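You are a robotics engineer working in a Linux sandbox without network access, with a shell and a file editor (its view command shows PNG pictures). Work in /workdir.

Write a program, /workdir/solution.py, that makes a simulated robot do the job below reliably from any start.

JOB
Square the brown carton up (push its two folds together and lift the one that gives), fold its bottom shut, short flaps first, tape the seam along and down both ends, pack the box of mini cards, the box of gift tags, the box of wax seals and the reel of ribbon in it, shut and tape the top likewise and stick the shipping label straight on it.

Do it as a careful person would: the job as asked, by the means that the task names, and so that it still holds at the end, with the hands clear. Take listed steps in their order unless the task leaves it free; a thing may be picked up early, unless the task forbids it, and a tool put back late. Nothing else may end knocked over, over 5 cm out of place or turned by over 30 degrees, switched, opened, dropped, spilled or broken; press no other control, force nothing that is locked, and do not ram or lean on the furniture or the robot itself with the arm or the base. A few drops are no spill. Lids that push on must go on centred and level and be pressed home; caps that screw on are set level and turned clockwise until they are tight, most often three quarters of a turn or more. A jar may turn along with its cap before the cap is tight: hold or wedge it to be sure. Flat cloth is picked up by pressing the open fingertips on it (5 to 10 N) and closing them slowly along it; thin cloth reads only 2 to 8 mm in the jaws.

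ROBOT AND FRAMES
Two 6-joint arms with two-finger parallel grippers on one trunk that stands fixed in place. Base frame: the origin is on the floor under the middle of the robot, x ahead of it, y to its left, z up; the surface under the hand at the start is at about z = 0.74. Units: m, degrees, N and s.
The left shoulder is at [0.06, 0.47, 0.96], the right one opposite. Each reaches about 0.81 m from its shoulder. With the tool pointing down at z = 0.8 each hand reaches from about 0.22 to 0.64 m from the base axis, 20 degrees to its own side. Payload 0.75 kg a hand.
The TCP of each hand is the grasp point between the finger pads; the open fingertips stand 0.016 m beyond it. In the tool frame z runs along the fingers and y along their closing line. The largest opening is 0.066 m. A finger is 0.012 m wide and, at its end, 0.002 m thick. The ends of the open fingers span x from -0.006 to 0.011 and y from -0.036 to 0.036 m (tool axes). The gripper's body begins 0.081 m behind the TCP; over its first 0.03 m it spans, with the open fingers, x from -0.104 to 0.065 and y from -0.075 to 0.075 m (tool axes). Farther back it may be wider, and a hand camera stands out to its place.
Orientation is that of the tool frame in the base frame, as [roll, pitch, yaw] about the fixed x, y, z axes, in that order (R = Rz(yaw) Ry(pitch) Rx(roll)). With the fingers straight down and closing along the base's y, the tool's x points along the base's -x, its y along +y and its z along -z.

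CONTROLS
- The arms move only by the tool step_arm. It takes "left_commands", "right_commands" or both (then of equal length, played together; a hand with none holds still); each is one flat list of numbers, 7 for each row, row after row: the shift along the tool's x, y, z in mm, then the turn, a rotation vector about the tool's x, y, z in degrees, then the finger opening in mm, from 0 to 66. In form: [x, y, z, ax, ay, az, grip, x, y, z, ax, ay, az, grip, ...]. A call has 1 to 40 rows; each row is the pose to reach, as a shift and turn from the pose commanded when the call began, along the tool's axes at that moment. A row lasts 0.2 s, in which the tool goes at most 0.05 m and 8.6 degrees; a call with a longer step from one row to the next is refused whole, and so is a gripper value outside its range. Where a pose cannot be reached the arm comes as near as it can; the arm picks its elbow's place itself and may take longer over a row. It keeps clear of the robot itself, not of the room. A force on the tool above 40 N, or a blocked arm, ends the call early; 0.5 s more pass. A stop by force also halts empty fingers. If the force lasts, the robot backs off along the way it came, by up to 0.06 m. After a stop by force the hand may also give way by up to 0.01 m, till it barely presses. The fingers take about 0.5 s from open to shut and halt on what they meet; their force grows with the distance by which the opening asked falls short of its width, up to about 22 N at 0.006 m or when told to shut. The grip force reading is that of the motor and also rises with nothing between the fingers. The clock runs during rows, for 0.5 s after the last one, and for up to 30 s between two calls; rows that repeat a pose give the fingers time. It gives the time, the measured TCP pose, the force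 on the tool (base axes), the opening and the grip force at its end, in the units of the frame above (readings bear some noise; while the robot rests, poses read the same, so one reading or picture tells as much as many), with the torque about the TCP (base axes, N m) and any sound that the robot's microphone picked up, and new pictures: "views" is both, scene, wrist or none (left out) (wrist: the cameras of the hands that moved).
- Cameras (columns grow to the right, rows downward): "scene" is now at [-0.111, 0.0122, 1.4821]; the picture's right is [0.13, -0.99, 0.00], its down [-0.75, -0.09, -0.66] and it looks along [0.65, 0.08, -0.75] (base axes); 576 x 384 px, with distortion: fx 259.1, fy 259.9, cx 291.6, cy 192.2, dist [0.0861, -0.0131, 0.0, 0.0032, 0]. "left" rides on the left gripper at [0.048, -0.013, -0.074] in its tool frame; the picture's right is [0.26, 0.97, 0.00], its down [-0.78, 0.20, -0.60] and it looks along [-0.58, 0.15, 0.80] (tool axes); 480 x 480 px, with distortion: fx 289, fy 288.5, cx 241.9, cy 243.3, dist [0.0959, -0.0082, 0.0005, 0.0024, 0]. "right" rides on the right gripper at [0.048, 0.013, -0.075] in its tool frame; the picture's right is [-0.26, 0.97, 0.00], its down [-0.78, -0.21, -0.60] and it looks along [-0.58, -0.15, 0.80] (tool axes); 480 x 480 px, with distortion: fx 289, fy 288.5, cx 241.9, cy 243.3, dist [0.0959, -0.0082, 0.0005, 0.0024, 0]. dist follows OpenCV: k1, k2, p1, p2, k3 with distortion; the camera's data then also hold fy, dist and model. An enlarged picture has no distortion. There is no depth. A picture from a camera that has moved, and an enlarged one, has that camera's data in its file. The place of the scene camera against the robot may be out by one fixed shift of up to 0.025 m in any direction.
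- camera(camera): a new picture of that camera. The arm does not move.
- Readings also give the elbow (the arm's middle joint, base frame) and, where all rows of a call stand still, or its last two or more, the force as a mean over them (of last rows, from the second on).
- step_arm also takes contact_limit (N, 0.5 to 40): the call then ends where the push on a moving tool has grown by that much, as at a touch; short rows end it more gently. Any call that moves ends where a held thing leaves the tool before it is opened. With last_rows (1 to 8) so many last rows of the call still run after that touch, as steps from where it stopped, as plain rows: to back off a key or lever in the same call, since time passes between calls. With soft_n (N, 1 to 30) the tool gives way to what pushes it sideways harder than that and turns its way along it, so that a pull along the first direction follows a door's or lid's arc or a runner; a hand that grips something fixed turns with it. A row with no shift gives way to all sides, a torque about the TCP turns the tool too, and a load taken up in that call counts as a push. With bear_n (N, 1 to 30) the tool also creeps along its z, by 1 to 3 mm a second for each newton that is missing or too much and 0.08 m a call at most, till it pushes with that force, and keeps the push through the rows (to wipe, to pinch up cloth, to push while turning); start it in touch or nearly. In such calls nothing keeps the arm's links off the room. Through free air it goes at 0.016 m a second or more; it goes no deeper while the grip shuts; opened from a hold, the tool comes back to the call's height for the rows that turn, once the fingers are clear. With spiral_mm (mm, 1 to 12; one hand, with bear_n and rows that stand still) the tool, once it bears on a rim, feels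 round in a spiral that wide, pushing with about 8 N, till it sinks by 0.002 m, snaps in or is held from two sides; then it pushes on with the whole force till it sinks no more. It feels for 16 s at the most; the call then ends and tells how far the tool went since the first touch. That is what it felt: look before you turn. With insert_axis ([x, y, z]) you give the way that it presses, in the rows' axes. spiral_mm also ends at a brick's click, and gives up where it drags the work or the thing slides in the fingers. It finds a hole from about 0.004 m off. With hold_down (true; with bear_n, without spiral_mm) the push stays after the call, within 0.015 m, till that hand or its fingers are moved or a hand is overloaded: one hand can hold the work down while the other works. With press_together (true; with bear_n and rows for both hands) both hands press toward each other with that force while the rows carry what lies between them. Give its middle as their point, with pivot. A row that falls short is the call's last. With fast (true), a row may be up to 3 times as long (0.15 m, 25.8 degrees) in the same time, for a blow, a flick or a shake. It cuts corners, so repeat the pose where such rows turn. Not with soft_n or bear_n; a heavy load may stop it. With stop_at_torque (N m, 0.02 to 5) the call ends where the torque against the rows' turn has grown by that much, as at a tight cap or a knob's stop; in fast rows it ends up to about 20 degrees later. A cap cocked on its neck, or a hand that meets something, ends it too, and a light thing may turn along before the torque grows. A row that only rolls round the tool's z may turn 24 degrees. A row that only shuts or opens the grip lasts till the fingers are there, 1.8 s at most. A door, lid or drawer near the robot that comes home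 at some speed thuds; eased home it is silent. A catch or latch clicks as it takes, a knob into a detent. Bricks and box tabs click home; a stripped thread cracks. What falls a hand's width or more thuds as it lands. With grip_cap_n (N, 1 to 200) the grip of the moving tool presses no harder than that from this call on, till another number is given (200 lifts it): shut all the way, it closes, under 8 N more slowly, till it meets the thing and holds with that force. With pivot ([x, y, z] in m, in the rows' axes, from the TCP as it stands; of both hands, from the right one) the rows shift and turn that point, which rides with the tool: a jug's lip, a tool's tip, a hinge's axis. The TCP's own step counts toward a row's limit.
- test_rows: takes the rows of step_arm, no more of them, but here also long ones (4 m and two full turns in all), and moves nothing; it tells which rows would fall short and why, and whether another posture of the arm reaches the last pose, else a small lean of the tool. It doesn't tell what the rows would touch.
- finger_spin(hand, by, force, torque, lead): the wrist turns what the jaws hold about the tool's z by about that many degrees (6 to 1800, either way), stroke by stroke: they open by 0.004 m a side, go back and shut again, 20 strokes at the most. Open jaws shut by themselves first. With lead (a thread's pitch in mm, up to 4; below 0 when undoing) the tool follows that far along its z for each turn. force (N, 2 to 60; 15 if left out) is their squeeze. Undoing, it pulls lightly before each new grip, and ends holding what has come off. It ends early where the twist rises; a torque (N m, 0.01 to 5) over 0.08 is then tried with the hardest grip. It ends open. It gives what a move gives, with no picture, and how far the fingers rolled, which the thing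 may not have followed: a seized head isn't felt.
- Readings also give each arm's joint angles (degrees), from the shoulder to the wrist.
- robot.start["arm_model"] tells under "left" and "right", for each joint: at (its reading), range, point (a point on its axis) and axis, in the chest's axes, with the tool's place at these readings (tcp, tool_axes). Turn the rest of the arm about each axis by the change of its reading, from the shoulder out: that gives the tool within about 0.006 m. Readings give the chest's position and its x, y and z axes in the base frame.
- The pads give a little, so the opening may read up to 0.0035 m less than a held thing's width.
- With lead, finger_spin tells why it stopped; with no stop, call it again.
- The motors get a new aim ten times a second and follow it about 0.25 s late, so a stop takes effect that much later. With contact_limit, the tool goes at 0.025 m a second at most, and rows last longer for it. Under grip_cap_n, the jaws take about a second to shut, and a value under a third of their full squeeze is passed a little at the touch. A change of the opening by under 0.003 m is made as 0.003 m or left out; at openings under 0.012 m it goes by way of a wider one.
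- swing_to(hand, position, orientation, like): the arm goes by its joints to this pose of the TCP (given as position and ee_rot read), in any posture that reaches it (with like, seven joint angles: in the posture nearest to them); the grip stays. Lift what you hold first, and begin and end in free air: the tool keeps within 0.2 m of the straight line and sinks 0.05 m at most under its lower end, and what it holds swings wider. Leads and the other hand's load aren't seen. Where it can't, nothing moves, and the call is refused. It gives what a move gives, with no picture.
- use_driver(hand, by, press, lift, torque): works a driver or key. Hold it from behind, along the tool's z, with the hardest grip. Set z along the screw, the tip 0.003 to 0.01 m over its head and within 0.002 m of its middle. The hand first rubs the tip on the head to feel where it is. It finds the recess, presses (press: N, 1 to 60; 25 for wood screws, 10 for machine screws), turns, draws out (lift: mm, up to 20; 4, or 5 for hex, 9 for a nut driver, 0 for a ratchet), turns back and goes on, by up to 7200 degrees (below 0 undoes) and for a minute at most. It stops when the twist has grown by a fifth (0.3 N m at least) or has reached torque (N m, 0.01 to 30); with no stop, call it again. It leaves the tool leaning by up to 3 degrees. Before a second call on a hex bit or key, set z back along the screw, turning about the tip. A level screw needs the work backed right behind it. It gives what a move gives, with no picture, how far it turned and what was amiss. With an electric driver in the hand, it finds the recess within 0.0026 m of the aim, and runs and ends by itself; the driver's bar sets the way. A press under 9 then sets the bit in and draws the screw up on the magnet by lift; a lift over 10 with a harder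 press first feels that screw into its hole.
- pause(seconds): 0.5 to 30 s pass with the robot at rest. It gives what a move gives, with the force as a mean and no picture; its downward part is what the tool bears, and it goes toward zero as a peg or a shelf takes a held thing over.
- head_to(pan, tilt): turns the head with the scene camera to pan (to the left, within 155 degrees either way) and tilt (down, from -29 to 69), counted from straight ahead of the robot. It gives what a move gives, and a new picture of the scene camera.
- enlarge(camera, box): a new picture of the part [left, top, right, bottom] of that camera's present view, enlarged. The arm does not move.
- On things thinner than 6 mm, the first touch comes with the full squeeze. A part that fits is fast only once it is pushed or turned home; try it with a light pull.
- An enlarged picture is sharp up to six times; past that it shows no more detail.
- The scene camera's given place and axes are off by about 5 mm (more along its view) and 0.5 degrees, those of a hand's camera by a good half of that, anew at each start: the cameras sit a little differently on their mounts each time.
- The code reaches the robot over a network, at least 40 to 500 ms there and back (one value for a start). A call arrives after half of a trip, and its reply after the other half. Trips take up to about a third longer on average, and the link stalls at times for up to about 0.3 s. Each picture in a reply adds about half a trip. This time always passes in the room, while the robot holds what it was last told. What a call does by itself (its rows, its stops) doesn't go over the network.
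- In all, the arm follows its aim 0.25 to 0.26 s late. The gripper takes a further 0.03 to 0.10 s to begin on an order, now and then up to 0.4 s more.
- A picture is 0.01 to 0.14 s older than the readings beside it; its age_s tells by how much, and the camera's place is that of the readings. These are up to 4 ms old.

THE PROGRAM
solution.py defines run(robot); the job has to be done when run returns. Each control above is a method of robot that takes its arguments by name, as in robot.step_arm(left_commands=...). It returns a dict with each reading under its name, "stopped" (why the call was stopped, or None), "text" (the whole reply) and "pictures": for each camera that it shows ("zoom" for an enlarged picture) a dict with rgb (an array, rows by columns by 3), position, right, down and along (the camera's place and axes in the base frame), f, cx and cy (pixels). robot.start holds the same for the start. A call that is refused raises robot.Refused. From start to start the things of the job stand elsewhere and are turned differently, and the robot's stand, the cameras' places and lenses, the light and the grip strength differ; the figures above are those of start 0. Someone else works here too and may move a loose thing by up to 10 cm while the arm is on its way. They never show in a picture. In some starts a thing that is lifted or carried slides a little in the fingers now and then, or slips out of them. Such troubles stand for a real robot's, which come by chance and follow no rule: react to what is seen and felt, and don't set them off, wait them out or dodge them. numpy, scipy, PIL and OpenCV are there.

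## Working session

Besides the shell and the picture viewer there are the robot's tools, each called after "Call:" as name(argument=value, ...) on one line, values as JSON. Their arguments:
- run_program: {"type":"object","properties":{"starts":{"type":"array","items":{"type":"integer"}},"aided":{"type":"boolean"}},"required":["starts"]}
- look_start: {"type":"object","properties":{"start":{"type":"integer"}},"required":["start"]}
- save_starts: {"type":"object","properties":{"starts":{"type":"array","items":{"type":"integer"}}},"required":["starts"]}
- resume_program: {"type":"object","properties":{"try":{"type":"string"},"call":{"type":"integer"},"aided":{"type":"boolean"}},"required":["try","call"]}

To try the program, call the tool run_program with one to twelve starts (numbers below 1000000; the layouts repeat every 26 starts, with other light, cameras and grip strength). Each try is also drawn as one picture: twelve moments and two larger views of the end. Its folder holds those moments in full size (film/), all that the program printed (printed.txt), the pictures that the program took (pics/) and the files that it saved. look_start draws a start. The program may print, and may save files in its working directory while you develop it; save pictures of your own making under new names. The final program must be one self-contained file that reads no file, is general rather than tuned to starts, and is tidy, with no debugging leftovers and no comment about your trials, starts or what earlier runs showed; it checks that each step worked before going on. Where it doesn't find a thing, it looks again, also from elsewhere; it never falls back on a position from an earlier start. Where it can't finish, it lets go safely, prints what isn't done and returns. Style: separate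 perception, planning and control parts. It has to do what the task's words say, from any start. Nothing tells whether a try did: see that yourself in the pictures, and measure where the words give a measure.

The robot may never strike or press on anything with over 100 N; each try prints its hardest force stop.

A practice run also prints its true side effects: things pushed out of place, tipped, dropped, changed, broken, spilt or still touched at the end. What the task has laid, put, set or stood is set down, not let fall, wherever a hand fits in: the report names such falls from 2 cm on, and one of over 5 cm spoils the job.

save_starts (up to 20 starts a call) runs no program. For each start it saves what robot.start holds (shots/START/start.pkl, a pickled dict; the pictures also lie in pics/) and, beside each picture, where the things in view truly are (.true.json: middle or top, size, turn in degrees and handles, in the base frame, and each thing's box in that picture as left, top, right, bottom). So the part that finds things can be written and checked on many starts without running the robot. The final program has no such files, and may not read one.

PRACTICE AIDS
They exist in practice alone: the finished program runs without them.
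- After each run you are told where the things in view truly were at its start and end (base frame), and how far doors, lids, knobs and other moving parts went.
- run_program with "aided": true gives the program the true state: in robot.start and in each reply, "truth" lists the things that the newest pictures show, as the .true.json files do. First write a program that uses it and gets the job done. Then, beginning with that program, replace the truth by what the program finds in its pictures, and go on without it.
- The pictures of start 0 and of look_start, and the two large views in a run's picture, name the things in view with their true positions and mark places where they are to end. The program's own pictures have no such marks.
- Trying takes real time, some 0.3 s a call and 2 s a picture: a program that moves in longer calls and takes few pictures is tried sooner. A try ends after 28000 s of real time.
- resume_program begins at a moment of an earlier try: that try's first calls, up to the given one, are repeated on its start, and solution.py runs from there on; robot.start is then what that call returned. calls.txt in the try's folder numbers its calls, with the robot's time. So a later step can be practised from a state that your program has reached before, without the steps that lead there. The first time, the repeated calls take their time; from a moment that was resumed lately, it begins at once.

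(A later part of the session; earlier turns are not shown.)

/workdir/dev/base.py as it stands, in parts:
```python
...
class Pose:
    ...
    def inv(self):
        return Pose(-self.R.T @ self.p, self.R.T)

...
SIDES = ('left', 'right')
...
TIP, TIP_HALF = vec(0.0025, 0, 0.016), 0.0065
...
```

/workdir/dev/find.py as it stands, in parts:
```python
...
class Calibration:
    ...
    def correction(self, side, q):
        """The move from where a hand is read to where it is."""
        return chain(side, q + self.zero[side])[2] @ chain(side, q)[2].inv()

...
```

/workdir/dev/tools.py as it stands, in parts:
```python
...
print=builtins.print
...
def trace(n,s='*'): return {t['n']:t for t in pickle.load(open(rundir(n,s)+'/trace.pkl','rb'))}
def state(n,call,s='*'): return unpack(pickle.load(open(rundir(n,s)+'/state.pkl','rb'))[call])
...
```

```bash
cd /workdir && sed -n '/=== tape2/,$p' runs/099_start85/log.txt | cut -c1-230; echo; sed -n '/=== square/,/=== short /p' runs/099_start84/log.txt | grep -vE "sweep|width| r tip| l tip" | cut -c1-200 | head -120
```

```text
=== tape2 from call 484 t=855.0
#485 standing [0.3413, 0.0076] [-55.8, 87.1, -56.0, 85.6, -49.0, 91.8] 0.8  TRUE 0.3393 0.0084 -55.2 87.2 bt=-49.1 lt=90.9
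#500 standing [0.3658, -0.0427] [-51.0, 87.1, -55.7, 85.2, -49.2, 91.5] 0.77  TRUE
#508 standing [0.3788, -0.0317] [-49.9, 88.4, 88.2, 92.0, 85.0, 92.0] 0.55  TRUE 0.3769 -0.0309 -49.9 88.0 bb=90.0 bt=77.9 fb=90.0 ft=86.6 lt=90.9 rt=89.3
#518 standing [0.3918, -0.0214] [-48.7, 89.1, 90.0, 92.0, 90.3, 92.0] 0.75  TRUE 0.3903 -0.0203 -49.5 88.0 bb=90.0 bt=90.4 fb=90.0 ft=88.2 lt=90.8 rb=89.7 rt=90.1
tape gun 0.93 [0.4076, -0.3239] 3.5
#531 grip 0.64 [41.5034 -0.0958 -0.0095]
#533 grip 0.57 [41.0899 -0.0974 -0.0084]
#538 in 8 kin roller [-94.7, -3.9, -48.3] w 0.0232 F [9.0, -16.0, -9.0]
#542 landed 0.000 kin roller [-88.0, 0.3, 9.9] w 0.0218 F [-8.0, 16.0, 9.0]
  #546 step_arm stopped=None ['heard: snap']
#554 pressed 0.073 kin roller [74.0, -2.0, 2.8] w 0.0219 F [15.0, 19.0, -9.0]
#555 down kin roller [72.9, -2.9, -27.9] w 0.0219 F [3.0, 2.0, 1.0]
#559 grip 0.48 [19.2859 -0.1017 -0.0034]
#568 standing [0.3972, 0.0045] [-37.6, 78.1, 44.6, 92.0, 44.8, 92.0] 0.19 [0.13, 0.19] TRUE
#570 standing [0.4139, 0.0304] [-21.0, 88.8, 46.0, 92.0, 45.6, 92.0] 0.7 [0.13, 0.19, 0.64, 0.7] TRUE
#570 TROUBLE the tape does not hold the flaps ['seal:1906']
#571 standing [0.413, 0.0305] [-21.1, 89.4, 49.8, 91.9, 49.4, 91.9] 0.74  TRUE
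#571 TROUBLE the carton is out of reach ['seal:1891', 'centre:1701', 'carry:1679']
#572 standing [0.4132, 0.0304] [-21.1, 89.2, 49.9, 91.8, 50.0, 91.9] 0.73  TRUE
#572 TROUBLE the carton is out of reach ['seal:1891', 'centre:1701', 'carry:1679']
#573 standing [0.4132, 0.0305] [-21.0, 89.3, 49.9, 91.7, 50.3, 91.8] 0.74  TRUE
FAILED Trouble('the carton is out of reach') ['run:1910', 'persist:1428', 'seal:1891', 'centre:1701', 'carry:1679']
wall 1952 s, sim 1028.7 calls 573

=== square from call 58 t=100.6
tape gun 0.94 [0.4583, -0.4215] 5.1
label 0.79 [0.4992, -0.2708] 11.0
#66 goods [(0.88, [0.5866, 0.2979], 83), (0.88, [0.3392, 0.3079], -53), (0.84, [0.4686, 0.2712], 71), (0.86, [0.5472, 0.1432], 0)]
#66 flat [0.364, 0.0341, 99.5704] -> [0.415, -0.0067, 252.0] ['box of wax seals', 'reel of ribbon']
#66 carry box of wax seals left [0.28, 0.4223, 0.7681]
#71 hand box of wax seals left (180, 2, 0) 0.85 [0.6, -2.1, 0.0] 0.0
#87 goods [(0.88, [0.5866, 0.2979], 83), (0.89, [0.3392, 0.3079], -53), (0.84, [0.2792, 0.4199], -89), (0.86, [0.5472, 0.1432], 0)]
#87 flat [0.364, 0.0341, 99.5722] -> [0.415, -0.0067, 252.0] ['reel of ribbon']
#87 carry reel of ribbon left [0.4308, 0.3464, 0.7662]
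#93 hand reel of ribbon left (330, 8, 0) 0.81 [-0.8, -0.8, 0.0] 0.0
#112 goods [(0.88, [0.5866, 0.2979], 83), (0.88, [0.3392, 0.3079], -53), (0.84, [0.2792, 0.4199], -89), (0.86, [0.4286, 0.3479], 0)]
#112 flat [0.364, 0.0341, 99.5751] -> [0.415, -0.0067, 252.0] []
#126 goods [(0.88, [0.5866, 0.2979], 83), (0.89, [0.3392, 0.3079], -53), (0.84, [0.2792, 0.4199], -89), (0.86, [0.4286, 0.3479], 0)]
#126 flat [0.4028, 0.0216, 134.5233] -> [0.415, 0.02, 252.0] ['box of gift tags']
#126 carry box of gift tags left [0.2811, 0.298, 0.7661]
#132 hand box of gift tags left (0, 2, 0) 0.62 [1.3, -0.8, 0.0] 0.0
#150 goods [(0.88, [0.5866, 0.2979], 83), (0.88, [0.2786, 0.3012], -60), (0.84, [0.2792, 0.4199], -89), (0.86, [0.4286, 0.3479], 0)]
#150 flat [0.4029, 0.0216, 134.5226] -> [0.415, 0.02, 252.0] []
#164 goods [(0.87, [0.5866, 0.2979], 83), (0.88, [0.2786, 0.3006], -60), (0.84, [0.2792, 0.4199], -89), (0.86, [0.4286, 0.3479], 0)]
#164 flat [0.4436, 0.0248, 174.8339] -> [0.415, 0.02, 252.0] []
#178 goods [(0.87, [0.5866, 0.2979], 83), (0.88, [0.2786, 0.3012], -60), (0.84, [0.2792, 0.4199], -89), (0.86, [0.4286, 0.3479], 0)]
#178 flat [0.4285, 0.0249, -137.6204] -> [0.415, 0.02, -108.0] []
#191 goods [(0.88, [0.5866, 0.2979], 83), (0.88, [0.2786, 0.3012], -60), (0.84, [0.2792, 0.4199], -89), (0.86, [0.4286, 0.3479], 0)]
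#191 flat [0.4171, 0.0228, -109.1157] -> [0.415, 0.02, -108.0] []
#205 goods [(0.88, [0.5866, 0.2979], 83), (0.88, [0.2786, 0.3012], -60), (0.84, [0.2792, 0.4199], -89), (0.86, [0.4286, 0.3479], 0)]
#205 flat [0.4167, 0.0223, -108.5417] -> [0.415, 0.02, -108.0] []
#219 goods [(0.88, [0.5866, 0.2979], 83), (0.88, [0.2786, 0.3012], -60), (0.84, [0.2792, 0.4199], -89), (0.86, [0.4286, 0.3479], 0)]
#219 flat [0.4168, 0.0219, -108.1095] -> [0.415, 0.02, -108.0] []
#232 goods [(0.88, [0.5866, 0.2979], 83), (0.89, [0.2786, 0.3012], -60), (0.84, [0.2792, 0.4199], -89), (0.86, [0.4286, 0.3479], 0)]
#232 flat [0.4162, 0.0222, -107.5411] -> [0.415, 0.02, -108.0] []
#246 goods [(0.88, [0.5866, 0.2979], 83), (0.88, [0.2786, 0.3012], -60), (0.84, [0.2792, 0.4199], -89), (0.86, [0.4286, 0.3479], 0)]
#246 flat [0.4168, 0.0217, -107.9264] -> [0.415, 0.02, -108.0] []
#260 goods [(0.88, [0.5866, 0.2979], 83), (0.88, [0.2786, 0.3012], -60), (0.84, [0.2792, 0.4199], -89), (0.86, [0.4286, 0.3479], 0)]
#260 flat [0.4168, 0.0215, -107.7668] -> [0.415, 0.02, -108.0] []
#274 goods [(0.88, [0.5866, 0.2979], 83), (0.88, [0.2786, 0.3006], -60), (0.84, [0.2792, 0.4199], -89), (0.86, [0.4286, 0.3479], 0)]
#274 flat [0.4169, 0.0212, -107.7101] -> [0.415, 0.02, -108.0] []
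#288 goods [(0.88, [0.5866, 0.2979], 83), (0.88, [0.2786, 0.3012], -60), (0.84, [0.2792, 0.4199], -89), (0.86, [0.4286, 0.3479], 0)]
#288 flat [0.4172, 0.0205, -107.7133] -> [0.415, 0.02, -108.0] []
#302 goods [(0.88, [0.5866, 0.2979], 83), (0.89, [0.2786, 0.3012], -60), (0.84, [0.2792, 0.4199], -89), (0.86, [0.4286, 0.3479], 0)]
#302 flat [0.4164, 0.0213, -107.465] -> [0.415, 0.02, -108.0] []
#309 TROUBLE no room could be made for the carton ['stand_up:1644', 'square:1627', 'make_room:1545']
tape gun 0.94 [0.4583, -0.4213] 5.2
label 0.79 [0.4992, -0.2708] 11.0
#321 goods [(0.88, [0.5866, 0.2979], 83), (0.88, [0.2786, 0.3012], -60), (0.84, [0.2792, 0.4199], -89), (0.86, [0.4286, 0.3479], 0)]
#321 flat [0.4163, 0.0215, -107.3381] -> [0.415, 0.02, -108.0] []
#334 goods [(0.88, [0.5866, 0.2979], 83), (0.88, [0.2786, 0.3012], -60), (0.84, [0.2792, 0.4199], -89), (0.86, [0.4286, 0.3479], 0)]
#334 flat [0.4167, 0.021, -107.7553] -> [0.415, 0.02, -108.0] []
#347 goods [(0.88, [0.5866, 0.2979], 83), (0.88, [0.2786, 0.3012], -60), (0.84, [0.2792, 0.4199], -89), (0.86, [0.4286, 0.3479], 0)]
#347 flat [0.4169, 0.0208, -107.9068] -> [0.415, 0.02, -108.0] []
#361 goods [(0.88, [0.5866, 0.2979], 83), (0.88, [0.2786, 0.3012], -60), (0.84, [0.2792, 0.4199], -89), (0.86, [0.4286, 0.3479], 0)]
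#361 flat [0.4169, 0.0209, -107.8532] -> [0.415, 0.02, -108.0] []
#374 goods [(0.88, [0.5866, 0.2979], 83), (0.88, [0.2786, 0.3012], -60), (0.84, [0.2792, 0.4199], -89), (0.86, [0.4286, 0.3479], 0)]
#374 flat [0.4168, 0.0213, -107.4394] -> [0.415, 0.02, -108.0] []
#388 goods [(0.88, [0.5866, 0.2979], 83), (0.89, [0.2786, 0.3012], -60), (0.84, [0.2792, 0.4199], -89), (0.86, [0.4286, 0.3479], 0)]
#388 flat [0.4177, 0.0202, -107.6609] -> [0.415, 0.02, -108.0] []
#402 goods [(0.88, [0.5866, 0.2979], 83), (0.88, [0.2786, 0.3012], -60), (0.84, [0.2792, 0.4199], -89), (0.86, [0.4286, 0.3479], 0)]
#402 flat [0.4176, 0.0205, -107.5933] -> [0.415, 0.02, -108.0] []
#416 goods [(0.88, [0.5866, 0.2979], 83), (0.88, [0.2786, 0.3006], -60), (0.84, [0.2792, 0.4199], -89), (0.86, [0.4286, 0.3479], 0)]
#416 flat [0.4176, 0.02, -107.7353] -> [0.415, 0.02, -108.0] []
#430 goods [(0.88, [0.5866, 0.2979], 83), (0.88, [0.2786, 0.3012], -60), (0.84, [0.2792, 0.4199], -89), (0.86, [0.4286, 0.3479], 0)]
#430 flat [0.4176, 0.0203, -107.4825] -> [0.415, 0.02, -108.0] []
#444 goods [(0.88, [0.5866, 0.2979], 83), (0.88, [0.2786, 0.3012], -60), (0.84, [0.2792, 0.4199], -89), (0.86, [0.4286, 0.3479], 0)]
#444 flat [0.4176, 0.0205, -107.3497] -> [0.415, 0.02, -108.0] []
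#458 goods [(0.88, [0.5866, 0.2979], 83), (0.88, [0.2786, 0.3012], -60), (0.84, [0.2792, 0.4199], -89), (0.86, [0.4286, 0.3479], 0)]
#458 flat [0.4178, 0.0204, -107.3364] -> [0.415, 0.02, -108.0] []
#472 goods [(0.88, [0.5866, 0.2979], 83), (0.88, [0.2786, 0.3012], -60), (0.84, [0.2792, 0.4199], -89), (0.86, [0.4286, 0.3479], 0)]
#472 flat [0.418, 0.0203, -107.43] -> [0.415, 0.02, -108.0] []
#485 goods [(0.88, [0.5866, 0.2979], 83), (0.88, [0.2786, 0.3006], -60), (0.84, [0.2792, 0.4199], -89), (0.86, [0.4286, 0.3479], 0)]
#485 flat [0.4181, 0.0197, -107.4914] -> [0.415, 0.02, -108.0] []
#499 goods [(0.88, [0.5866, 0.2979], 83), (0.88, [0.2786, 0.3012], -60), (0.84, [0.2792, 0.4199], -89), (0.86, [0.4286, 0.3479], 0)]
#499 flat [0.4184, 0.0192, -107.603] -> [0.415, 0.02, -108.0] []
#513 goods [(0.88, [0.5866, 0.2979], 83), (0.88, [0.2786, 0.3012], -60), (0.84, [0.2792, 0.4199], -89), (0.86, [0.4286, 0.3479], 0)]
#513 flat [0.4184, 0.0191, -107.6044] -> [0.415, 0.02, -108.0] []
#526 goods [(0.88, [0.5866, 0.2979], 83), (0.88, [0.2786, 0.3006], -60), (0.84, [0.2792, 0.4199], -89), (0.86, [0.4286, 0.3479], 0)]
#526 flat [0.4184, 0.0187, -107.8736] -> [0.415, 0.02, -108.0] []
#534 TROUBLE no room could be made for the carton ['stand_up:1644', 'square:1627', 'make_room:1545']
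tape gun 0.94 [0.4583, -0.4215] 5.1
label 0.79 [0.4992, -0.2708] 11.0
#546 goods [(0.88, [0.5866, 0.2979], 83), (0.88, [0.2786, 0.3012], -60), (0.84, [0.2792, 0.4199], -89), (0.86, [0.4286, 0.3479], 0)]
#546 flat [0.4184, 0.0181, -108.3036] -> [0.4184, 0.0181, -108.3036] []
#549 lying [0.4399, 0.0845] [-108.4, 2.6] 0.89  TRUE 0.44 0.086 -108.1 2.0
#560 lying [0.452, 0.1017] [-106.1, 12.6] 0.39 [0.39, 0.38, 0.36, 0.3] TRUE 0.45 0.102 -108.1 2.1
#560 TROUBLE the carton is not as it should be ['stand_up:1644', 'square:1628', 'lift_fold:1570']
#565 lying [0.4462, 0.0957] [-108.0, 2.6] 0.9  TRUE
tape gun 0.94 [0.4583, -0.4215] 5.1
label 0.79 [0.4992, -0.2708] 11.0
#573 goods [(0.88, [0.5866, 0.2979], 83), (0.88, [0.2786, 0.3012], -60), (0.84, [0.2792, 0.4199], -89), (0.86, [0.4286, 0.3479], 0)]
#573 flat [0.4251, 0.0293, -107.9729] -> [0.415, 0.02, -108.0] []
#587 goods [(0.88, [0.5866, 0.2979], 83), (0.88, [0.2786, 0.3012], -60), (0.84, [0.2792, 0.4199], -89), (0.86, [0.4286, 0.3479], 0)]
#587 flat [0.4196, 0.0207, -107.9568] -> [0.415, 0.02, -108.0] []
#601 goods [(0.88, [0.5866, 0.2979], 83), (0.88, [0.2786, 0.3012], -60), (0.84, [0.2792, 0.4199], -89), (0.86, [0.4286, 0.3479], 0)]
#601 flat [0.4195, 0.0197, -108.2609] -> [0.415, 0.02, -108.0] []
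#615 goods [(0.88, [0.5866, 0.2979], 83), (0.88, [0.2786, 0.3012], -60), (0.84, [0.2792, 0.4199], -89), (0.86, [0.4286, 0.3479], 0)]
#615 flat [0.4189, 0.0193, -108.3021] -> [0.415, 0.02, -108.0] []
#629 goods [(0.88, [0.5866, 0.2979], 83), (0.88, [0.2786, 0.3012], -60), (0.84, [0.2792, 0.4199], -89), (0.86, [0.4286, 0.3479], 0)]
#629 flat [0.4188, 0.0187, -108.4464] -> [0.415, 0.02, -108.0] []
#642 goods [(0.88, [0.5866, 0.2979], 83), (0.89, [0.2786, 0.3012], -60), (0.84, [0.2792, 0.4199], -89), (0.86, [0.4286, 0.3479], 0)]
#642 flat [0.4191, 0.0181, -108.5537] -> [0.415, 0.02, -108.0] []
#656 goods [(0.88, [0.5866, 0.2979], 83), (0.88, [0.2786, 0.3012], -60), (0.84, [0.2792, 0.4199], -89), (0.86, [0.4286, 0.3479], 0)]
#656 flat [0.419, 0.0174, -108.8408] -> [0.419, 0.0174, -108.8408] []
#659 lying [0.4413, 0.0835] [-108.9, 2.7] 0.89  TRUE 0.442 0.085 -108.6 2.0
#671 lying [0.4486, 0.0909] [-108.7, 34.4] 0.88 [0.87, 0.87, 0.88, 0.88] TRUE 0.448 0.093 -108.1 35.8
#676 lying [0.4493, 0.0922] [-107.7, 64.4] 0.66 [0.64, 0.66] TRUE 0.449 0.092 -107.5 65.4
#681 lying [0.4545, 0.0948] [-107.9, 93.8] 0.49 [0.49, 0.49] TRUE 0.453 0.097 -107.5 94.0
#681 TROUBLE the carton is not as it should be ['stand_up:1644', 'square:1637', 'bend_creases:1601']
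#686 lying [0.4505, 0.0705] [-106.5, 34.5] 0.99  TRUE
#689 lying [0.4505, 0.0703] [-106.5, 34.6] 0.99  TRUE 0.449 0.072 -106.3 35.6
#701 lying [0.4541, 0.0785] [-106.2, 61.4] 0.74 [0.74, 0.74] TRUE 0.454 0.079 -106.3 62.8
#706 lying [0.4581, 0.0811] [-107.0, 94.2] 0.51 [0.51, 0.51] TRUE 0.457 0.084 -106.8 94.6
#711 lying [0.454, 0.0745] [-106.1, 127.3] 0.74 [0.74, 0.74] TRUE 0.454 0.077 -105.7 127.4
#713 lying [0.456, 0.0826] [-106.7, 135.1] 0.77 [0.77, 0.77] TRUE 0.456 0.085 -106.3 135.0
#718 lying [0.4598, 0.1061] [-106.4, 91.4] 0.87 [0.86, 0.87] TRUE 0.459 0.108 -106.3 90.9
#733 standing [0.3564, -0.0359] [-50.7, 92.8, 1.3, 0.5, 0.9, 0.5] 0.71  TRUE 0.3563 -0.0342 -50.3 87.0
=== short from call 733 t=1460.9
```

View /workdir/runs/099_start85/film.png

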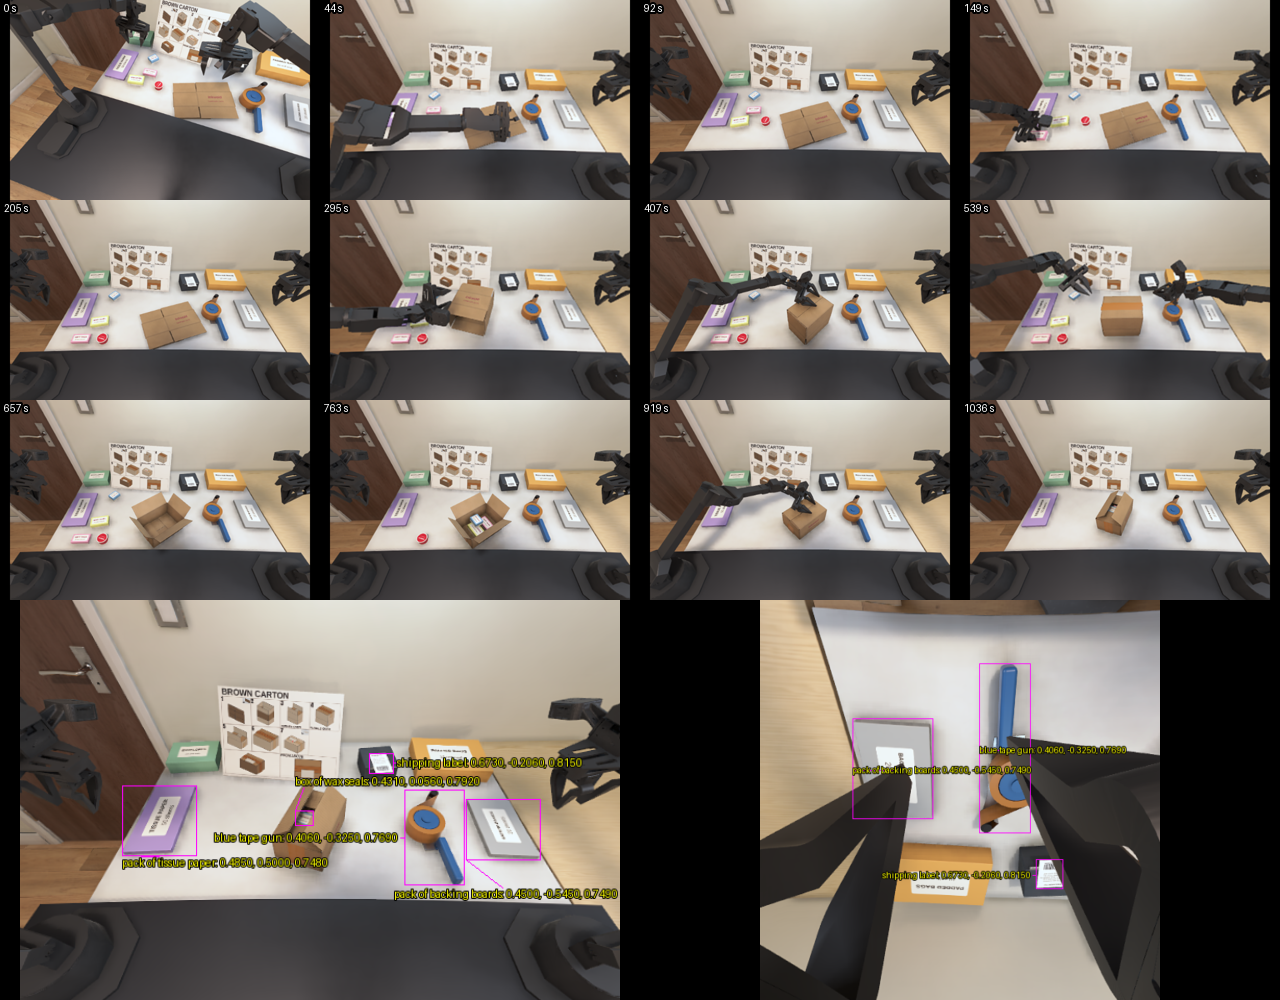

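```bash
cd /workdir && cat /tmp/seq.py; cat > /tmp/c85.py <<'E'
exec(open('/workdir/dev/tools.py').read())
import sys
n,s,a,b=map(int,sys.argv[1:5]); T=trace(n,s)
for c in range(a,b+1):
    t=T.get(c)
    if not t or 'left_position' not in t['reply']: continue
    r=t['reply']; st=state(n,c,s); rim_=st['job']['rim']; cal=st['rig']['calibration']; o=[]
    for side in SIDES:
        P=cal.correction(side,np.delete(np.array(r[side+'_joint angles'],float),2))@Pose(r[side+'_position'],Rotation.from_euler('xyz',r[side+'_ee_rot'],degrees=True).as_matrix())
        G=st['rig']['arm'][side].goal
        o.append(f"{side[0]} tip {np.round(1000*(rim_.inv()@(P@TIP))).astype(int).tolist()} goal {np.round(1000*(rim_.inv()@(G@TIP))).astype(int).tolist()} F {np.round(rim_.R.T@np.array(r[side+'_force'])).astype(int).tolist()} w {r[side+'_grip_width']}")
    print(c,t['name'][:5],r['t'],*o,[l for l in r['text'].split('\n') if 'heard' in l])
E
python3 /tmp/c85.py 99 85 500 558
```

```text
exec(open('/workdir/dev/tools.py').read())
import re
def seq(n,s,k,lo=0,hi=99):
    L=open(rundir(n,s)+'/log.txt').read(); c0=int(re.findall(r'#(\d+) in 8',L)[k]); c1=int(re.findall(r'#(\d+) down kin',L)[k])
    G=[(int(a),[float(x) for x in b.split()]) for a,b in re.findall(r'#(\d+) grip \S+ \[([^\]]*)\]',L)]; grip=grip_on_gun(*[g for c,g in G if c<c0][-1])
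    T=trace(n,s); S=pickle.load(open(rundir(n,s)+'/state.pkl','rb')); o=[]
    for c in range(c0-1,c1+3):
        t=T[c]
        if t['name']!='step_arm' or 'right_commands' not in t['args']: continue
        st=unpack(S[c]); rim=st['job']['rim']; g=Rig.__new__(Rig); g.__dict__.update(st['rig'])
        goal=rim.inv()@(g.goal('right')@grip.inv()); now=rim.inv()@(g.pose('right')@grip.inv())
        heard=' '.join(l[7:] for l in t['reply']['text'].split('\n') if 'heard' in l)
        F=rim.R.T@g.force('right')
        o.append(f"{c} to({1000*(goal@ROLLER)[0]:.0f},{1000*(goal@ROLLER)[2]-3:.0f}) at({1000*(now@ROLLER)[0]:.0f},{1000*(now@ROLLER)[2]-3:.0f}) F{F[0]:.0f},{F[2]:.0f} {heard}")
    print(s,k,' | '.join(o[lo:hi]))
if __name__=='__main__':
    import sys
    for a in sys.argv[2:]: seq(int(sys.argv[1]),*map(int,a.split(',')))
501 swing 888.0 l tip [-3, 172, 129] goal [0, 171, 140] F [-25, -13, -2] w 0.012 r tip [219, -330, 238] goal [219, -330, 241] F [2, 7, 3] w 0.012 []
502 swing 891.4 l tip [-2, 172, 130] goal [0, 171, 140] F [-20, -11, 0] w 0.012 r tip [1, -167, 134] goal [0, -166, 140] F [1, 2, 3] w 0.012 []
503 step_ 892.9 l tip [-4, 157, 24] goal [0, 156, 34] F [3, 3, 4] w 0.0 r tip [0, -155, 39] goal [0, -151, 44] F [0, 1, 4] w 0.0 []
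504 step_ 893.8 l tip [-1, 156, 28] goal [0, 156, 34] F [20, 10, -6] w 0.0 r tip [1, -152, 39] goal [0, -151, 44] F [-1, -1, -6] w 0.0 []
505 step_ 894.9 l tip [1, 155, 34] goal [0, 156, 34] F [1, 1, -8] w 0.0 r tip [0, -149, 47] goal [0, -151, 44] F [-3, 1, -7] w 0.0 []
506 step_ 895.7 l tip [2, 155, 35] goal [0, 156, 34] F [1, 1, -7] w 0.0 r tip [1, -150, 47] goal [0, -151, 44] F [2, -3, -1] w 0.0 []
507 step_ 901.1 l tip [2, 23, 9] goal [0, 22, 0] F [4, 2, 7] w 0.0 r tip [-1, -28, 8] goal [0, -32, -2] F [-1, 6, 12] w 0.0 []
509 step_ 904.0 l tip [2, 20, 8] goal [0, 22, 0] F [4, 2, 8] w 0.0 r tip [-1, -29, 5] goal [0, -32, -2] F [-1, 3, 11] w 0.0 []
510 step_ 905.5 l tip [3, 37, 66] goal [0, 40, 65] F [-1, -1, -7] w 0.0 r tip [0, -29, 5] goal [0, -32, -2] F [-1, 3, 11] w 0.0 []
511 step_ 906.5 l tip [46, 18, 62] goal [45, 18, 60] F [-21, -3, 2] w 0.066 r tip [0, -29, 4] goal [0, -32, -2] F [-1, 1, 10] w 0.0 []
512 step_ 907.4 l tip [47, 17, 61] goal [45, 18, 60] F [-24, -6, 2] w 0.066 r tip [0, -29, 4] goal [0, -32, -2] F [0, 3, 10] w 0.0 []
513 step_ 908.2 l tip [47, 17, 61] goal [45, 18, 60] F [-8, -3, 3] w 0.066 r tip [0, -29, 4] goal [0, -32, -2] F [0, 1, 11] w 0.0 []
514 step_ 909.1 l tip [45, 18, 58] goal [45, 18, 60] F [11, 2, 1] w 0.066 r tip [0, -30, 3] goal [0, -32, -2] F [0, 1, 11] w 0.0 []
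515 step_ 911.9 l tip [46, -7, 5] goal [45, -2, -20] F [-12, -2, 18] w 0.0659 r tip [0, -30, 3] goal [0, -32, -2] F [-1, 1, 11] w 0.0 []
516 step_ 914.4 l tip [47, -7, 5] goal [45, -2, -20] F [-6, -2, 18] w 0.0659 r tip [1, -129, 99] goal [0, -130, 100] F [-4, 11, -3] w 0.0 []
517 swing 917.6 l tip [48, -7, 5] goal [45, -2, -20] F [-5, -1, 17] w 0.0659 r tip [212, -350, 239] goal [213, -351, 241] F [1, 2, -6] w 0.0 []
519 head_ 919.1 l tip [47, -24, 5] goal [44, -20, -20] F [-4, -2, 18] w 0.0659 r tip [204, -371, 239] goal [205, -372, 241] F [-1, 2, -5] w 0.0 []
521 swing 921.9 l tip [47, -24, 5] goal [44, -20, -20] F [-2, -1, 18] w 0.0659 r tip [204, -264, 61] goal [205, -261, 65] F [1, 0, 6] w 0.0 []
522 step_ 923.4 l tip [47, -24, 5] goal [44, -20, -20] F [-2, -1, 17] w 0.0659 r tip [204, -265, -40] goal [205, -261, -35] F [0, 2, 6] w 0.0443 []
523 step_ 924.5 l tip [47, -24, 5] goal [44, -20, -20] F [-2, -1, 17] w 0.0659 r tip [206, -259, -34] goal [205, -261, -35] F [0, 0, -9] w 0.0443 []
524 step_ 925.3 l tip [47, -24, 5] goal [44, -20, -20] F [-2, -1, 16] w 0.0659 r tip [206, -259, -34] goal [205, -261, -35] F [0, -2, -6] w 0.0443 []
525 step_ 926.2 l tip [47, -24, 5] goal [44, -20, -20] F [-2, -1, 17] w 0.0659 r tip [205, -260, -35] goal [205, -261, -35] F [2, 4, 1] w 0.0443 []
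527 step_ 928.6 l tip [47, -24, 5] goal [44, -20, -20] F [-2, 0, 17] w 0.0659 r tip [204, -264, -86] goal [205, -261, -85] F [1, 3, 6] w 0.0443 []
528 step_ 929.8 l tip [47, -24, 5] goal [44, -20, -20] F [-1, 0, 17] w 0.0659 r tip [203, -265, -87] goal [205, -261, -85] F [1, 0, 6] w 0.0218 []
529 step_ 933.9 l tip [47, -24, 5] goal [44, -20, -20] F [-1, -1, 17] w 0.0659 r tip [245, -206, 212] goal [247, -207, 221] F [-1, 2, -12] w 0.0218 []
530 step_ 937.0 l tip [47, -24, 5] goal [44, -20, -20] F [-1, -1, 17] w 0.0659 r tip [240, -162, 276] goal [240, -163, 288] F [-8, -7, -10] w 0.0219 []
532 step_ 939.0 l tip [48, -24, 5] goal [44, -20, -20] F [-1, 0, 17] w 0.0659 r tip [242, -166, 276] goal [241, -168, 283] F [-5, -9, -12] w 0.0218 []
534 step_ 943.6 l tip [48, -24, 5] goal [44, -20, -20] F [-1, -1, 16] w 0.0659 r tip [-164, -1, 148] goal [-161, 1, 172] F [-16, 20, -2] w 0.0218 []
535 step_ 944.4 l tip [48, -24, 5] goal [44, -20, -20] F [-1, -1, 17] w 0.0659 r tip [-162, 1, 170] goal [-161, 1, 172] F [-14, 19, 0] w 0.0218 []
536 step_ 945.3 l tip [48, -24, 5] goal [44, -20, -20] F [0, -1, 16] w 0.0659 r tip [-163, 2, 175] goal [-161, 1, 172] F [1, -2, -12] w 0.0218 []
537 step_ 946.1 l tip [48, -24, 5] goal [44, -20, -20] F [-1, -1, 17] w 0.0659 r tip [-162, 2, 175] goal [-161, 1, 172] F [-8, 13, -2] w 0.0218 []
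538 step_ 948.2 l tip [48, -24, 5] goal [44, -20, -20] F [-1, -1, 17] w 0.0659 r tip [-143, -2, 177] goal [-135, 1, 172] F [9, -16, -9] w 0.0232 ['heard: rip']
539 step_ 950.2 l tip [48, -23, 5] goal [44, -20, -20] F [-1, -2, 16] w 0.0659 r tip [-144, -1, 202] goal [-135, 1, 198] F [10, -18, -12] w 0.0236 ['heard: rip']
540 step_ 951.9 l tip [48, -23, 5] goal [44, -20, -20] F [0, 0, 17] w 0.0659 r tip [-145, -2, 220] goal [-134, 1, 215] F [9, -17, -11] w 0.0245 ['heard: rip']
541 step_ 955.6 l tip [48, -23, 5] goal [44, -20, -20] F [0, 0, 16] w 0.0659 r tip [-107, 3, 254] goal [-108, 0, 251] F [9, -17, -15] w 0.0218 []
542 step_ 957.9 l tip [48, -23, 5] goal [44, -20, -20] F [0, -2, 16] w 0.0659 r tip [-104, -4, 240] goal [-109, -5, 220] F [-8, 16, 9] w 0.0218 []
543 step_ 960.3 l tip [48, -23, 5] goal [44, -20, -20] F [0, 0, 16] w 0.066 r tip [-70, -4, 240] goal [-70, -5, 220] F [-7, 12, 5] w 0.0218 []
544 step_ 963.0 l tip [3, 52, 35] goal [0, 55, 28] F [26, 5, -2] w 0.0653 r tip [-68, -4, 240] goal [-70, -5, 220] F [-6, 11, 4] w 0.0218 []
545 step_ 964.6 l tip [3, 51, 4] goal [0, 55, -22] F [-14, -4, 19] w 0.066 r tip [-67, -4, 240] goal [-70, -5, 220] F [-5, 9, 3] w 0.0218 []
546 step_ 970.6 l tip [3, 51, 4] goal [0, 55, -22] F [-12, -3, 19] w 0.066 r tip [82, -4, 222] goal [80, -5, 220] F [-2, 18, -1] w 0.0218 ['heard: snap']
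547 step_ 972.6 l tip [3, 51, 4] goal [0, 55, -22] F [-11, -1, 20] w 0.066 r tip [85, 2, 252] goal [84, 0, 246] F [0, -17, -12] w 0.0218 []
548 step_ 981.6 l tip [3, 51, 4] goal [0, 55, -22] F [-8, -1, 20] w 0.066 r tip [330, 12, 118] goal [328, 12, 118] F [-16, -17, -3] w 0.0219 []
549 step_ 982.6 l tip [3, 51, 4] goal [0, 55, -22] F [-8, -1, 20] w 0.066 r tip [329, 11, 111] goal [327, 12, 108] F [3, 2, 0] w 0.0219 []
550 step_ 983.5 l tip [3, 51, 4] goal [0, 55, -22] F [-7, 0, 20] w 0.066 r tip [329, 12, 104] goal [327, 12, 108] F [20, 21, -9] w 0.0219 []
551 step_ 984.4 l tip [3, 51, 4] goal [0, 55, -22] F [-7, -1, 20] w 0.066 r tip [327, 12, 108] goal [327, 12, 108] F [8, 8, -11] w 0.0219 []
552 step_ 986.5 l tip [3, 51, 4] goal [0, 55, -22] F [-8, -1, 19] w 0.066 r tip [293, 12, 108] goal [294, 12, 109] F [17, 19, -10] w 0.0219 []
553 step_ 987.7 l tip [3, 51, 4] goal [0, 55, -22] F [-7, -1, 21] w 0.066 r tip [284, 12, 111] goal [284, 12, 112] F [15, 19, -10] w 0.0219 []
554 step_ 989.0 l tip [3, 51, 4] goal [0, 55, -22] F [-6, -1, 20] w 0.066 r tip [274, 12, 114] goal [274, 12, 115] F [15, 19, -9] w 0.0219 []
555 step_ 991.4 l tip [3, 51, 4] goal [0, 55, -22] F [-6, 0, 19] w 0.066 r tip [272, 10, 85] goal [274, 12, 80] F [3, 2, 1] w 0.0219 []
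556 step_ 997.5 l tip [3, 51, 4] goal [0, 55, -22] F [-6, -1, 19] w 0.066 r tip [178, 6, 174] goal [178, 5, 171] F [7, 18, -3] w 0.0219 []
557 step_ 1001.6 l tip [3, 51, 4] goal [0, 55, -22] F [-5, -1, 20] w 0.066 r tip [141, 6, 315] goal [140, 0, 310] F [0, -17, -16] w 0.0219 []
558 step_ 1006.3 l tip [3, 51, 4] goal [0, 55, -22] F [-6, 0, 20] w 0.066 r tip [242, -167, 292] goal [242, -171, 282] F [6, 13, 5] w 0.0218 []
```

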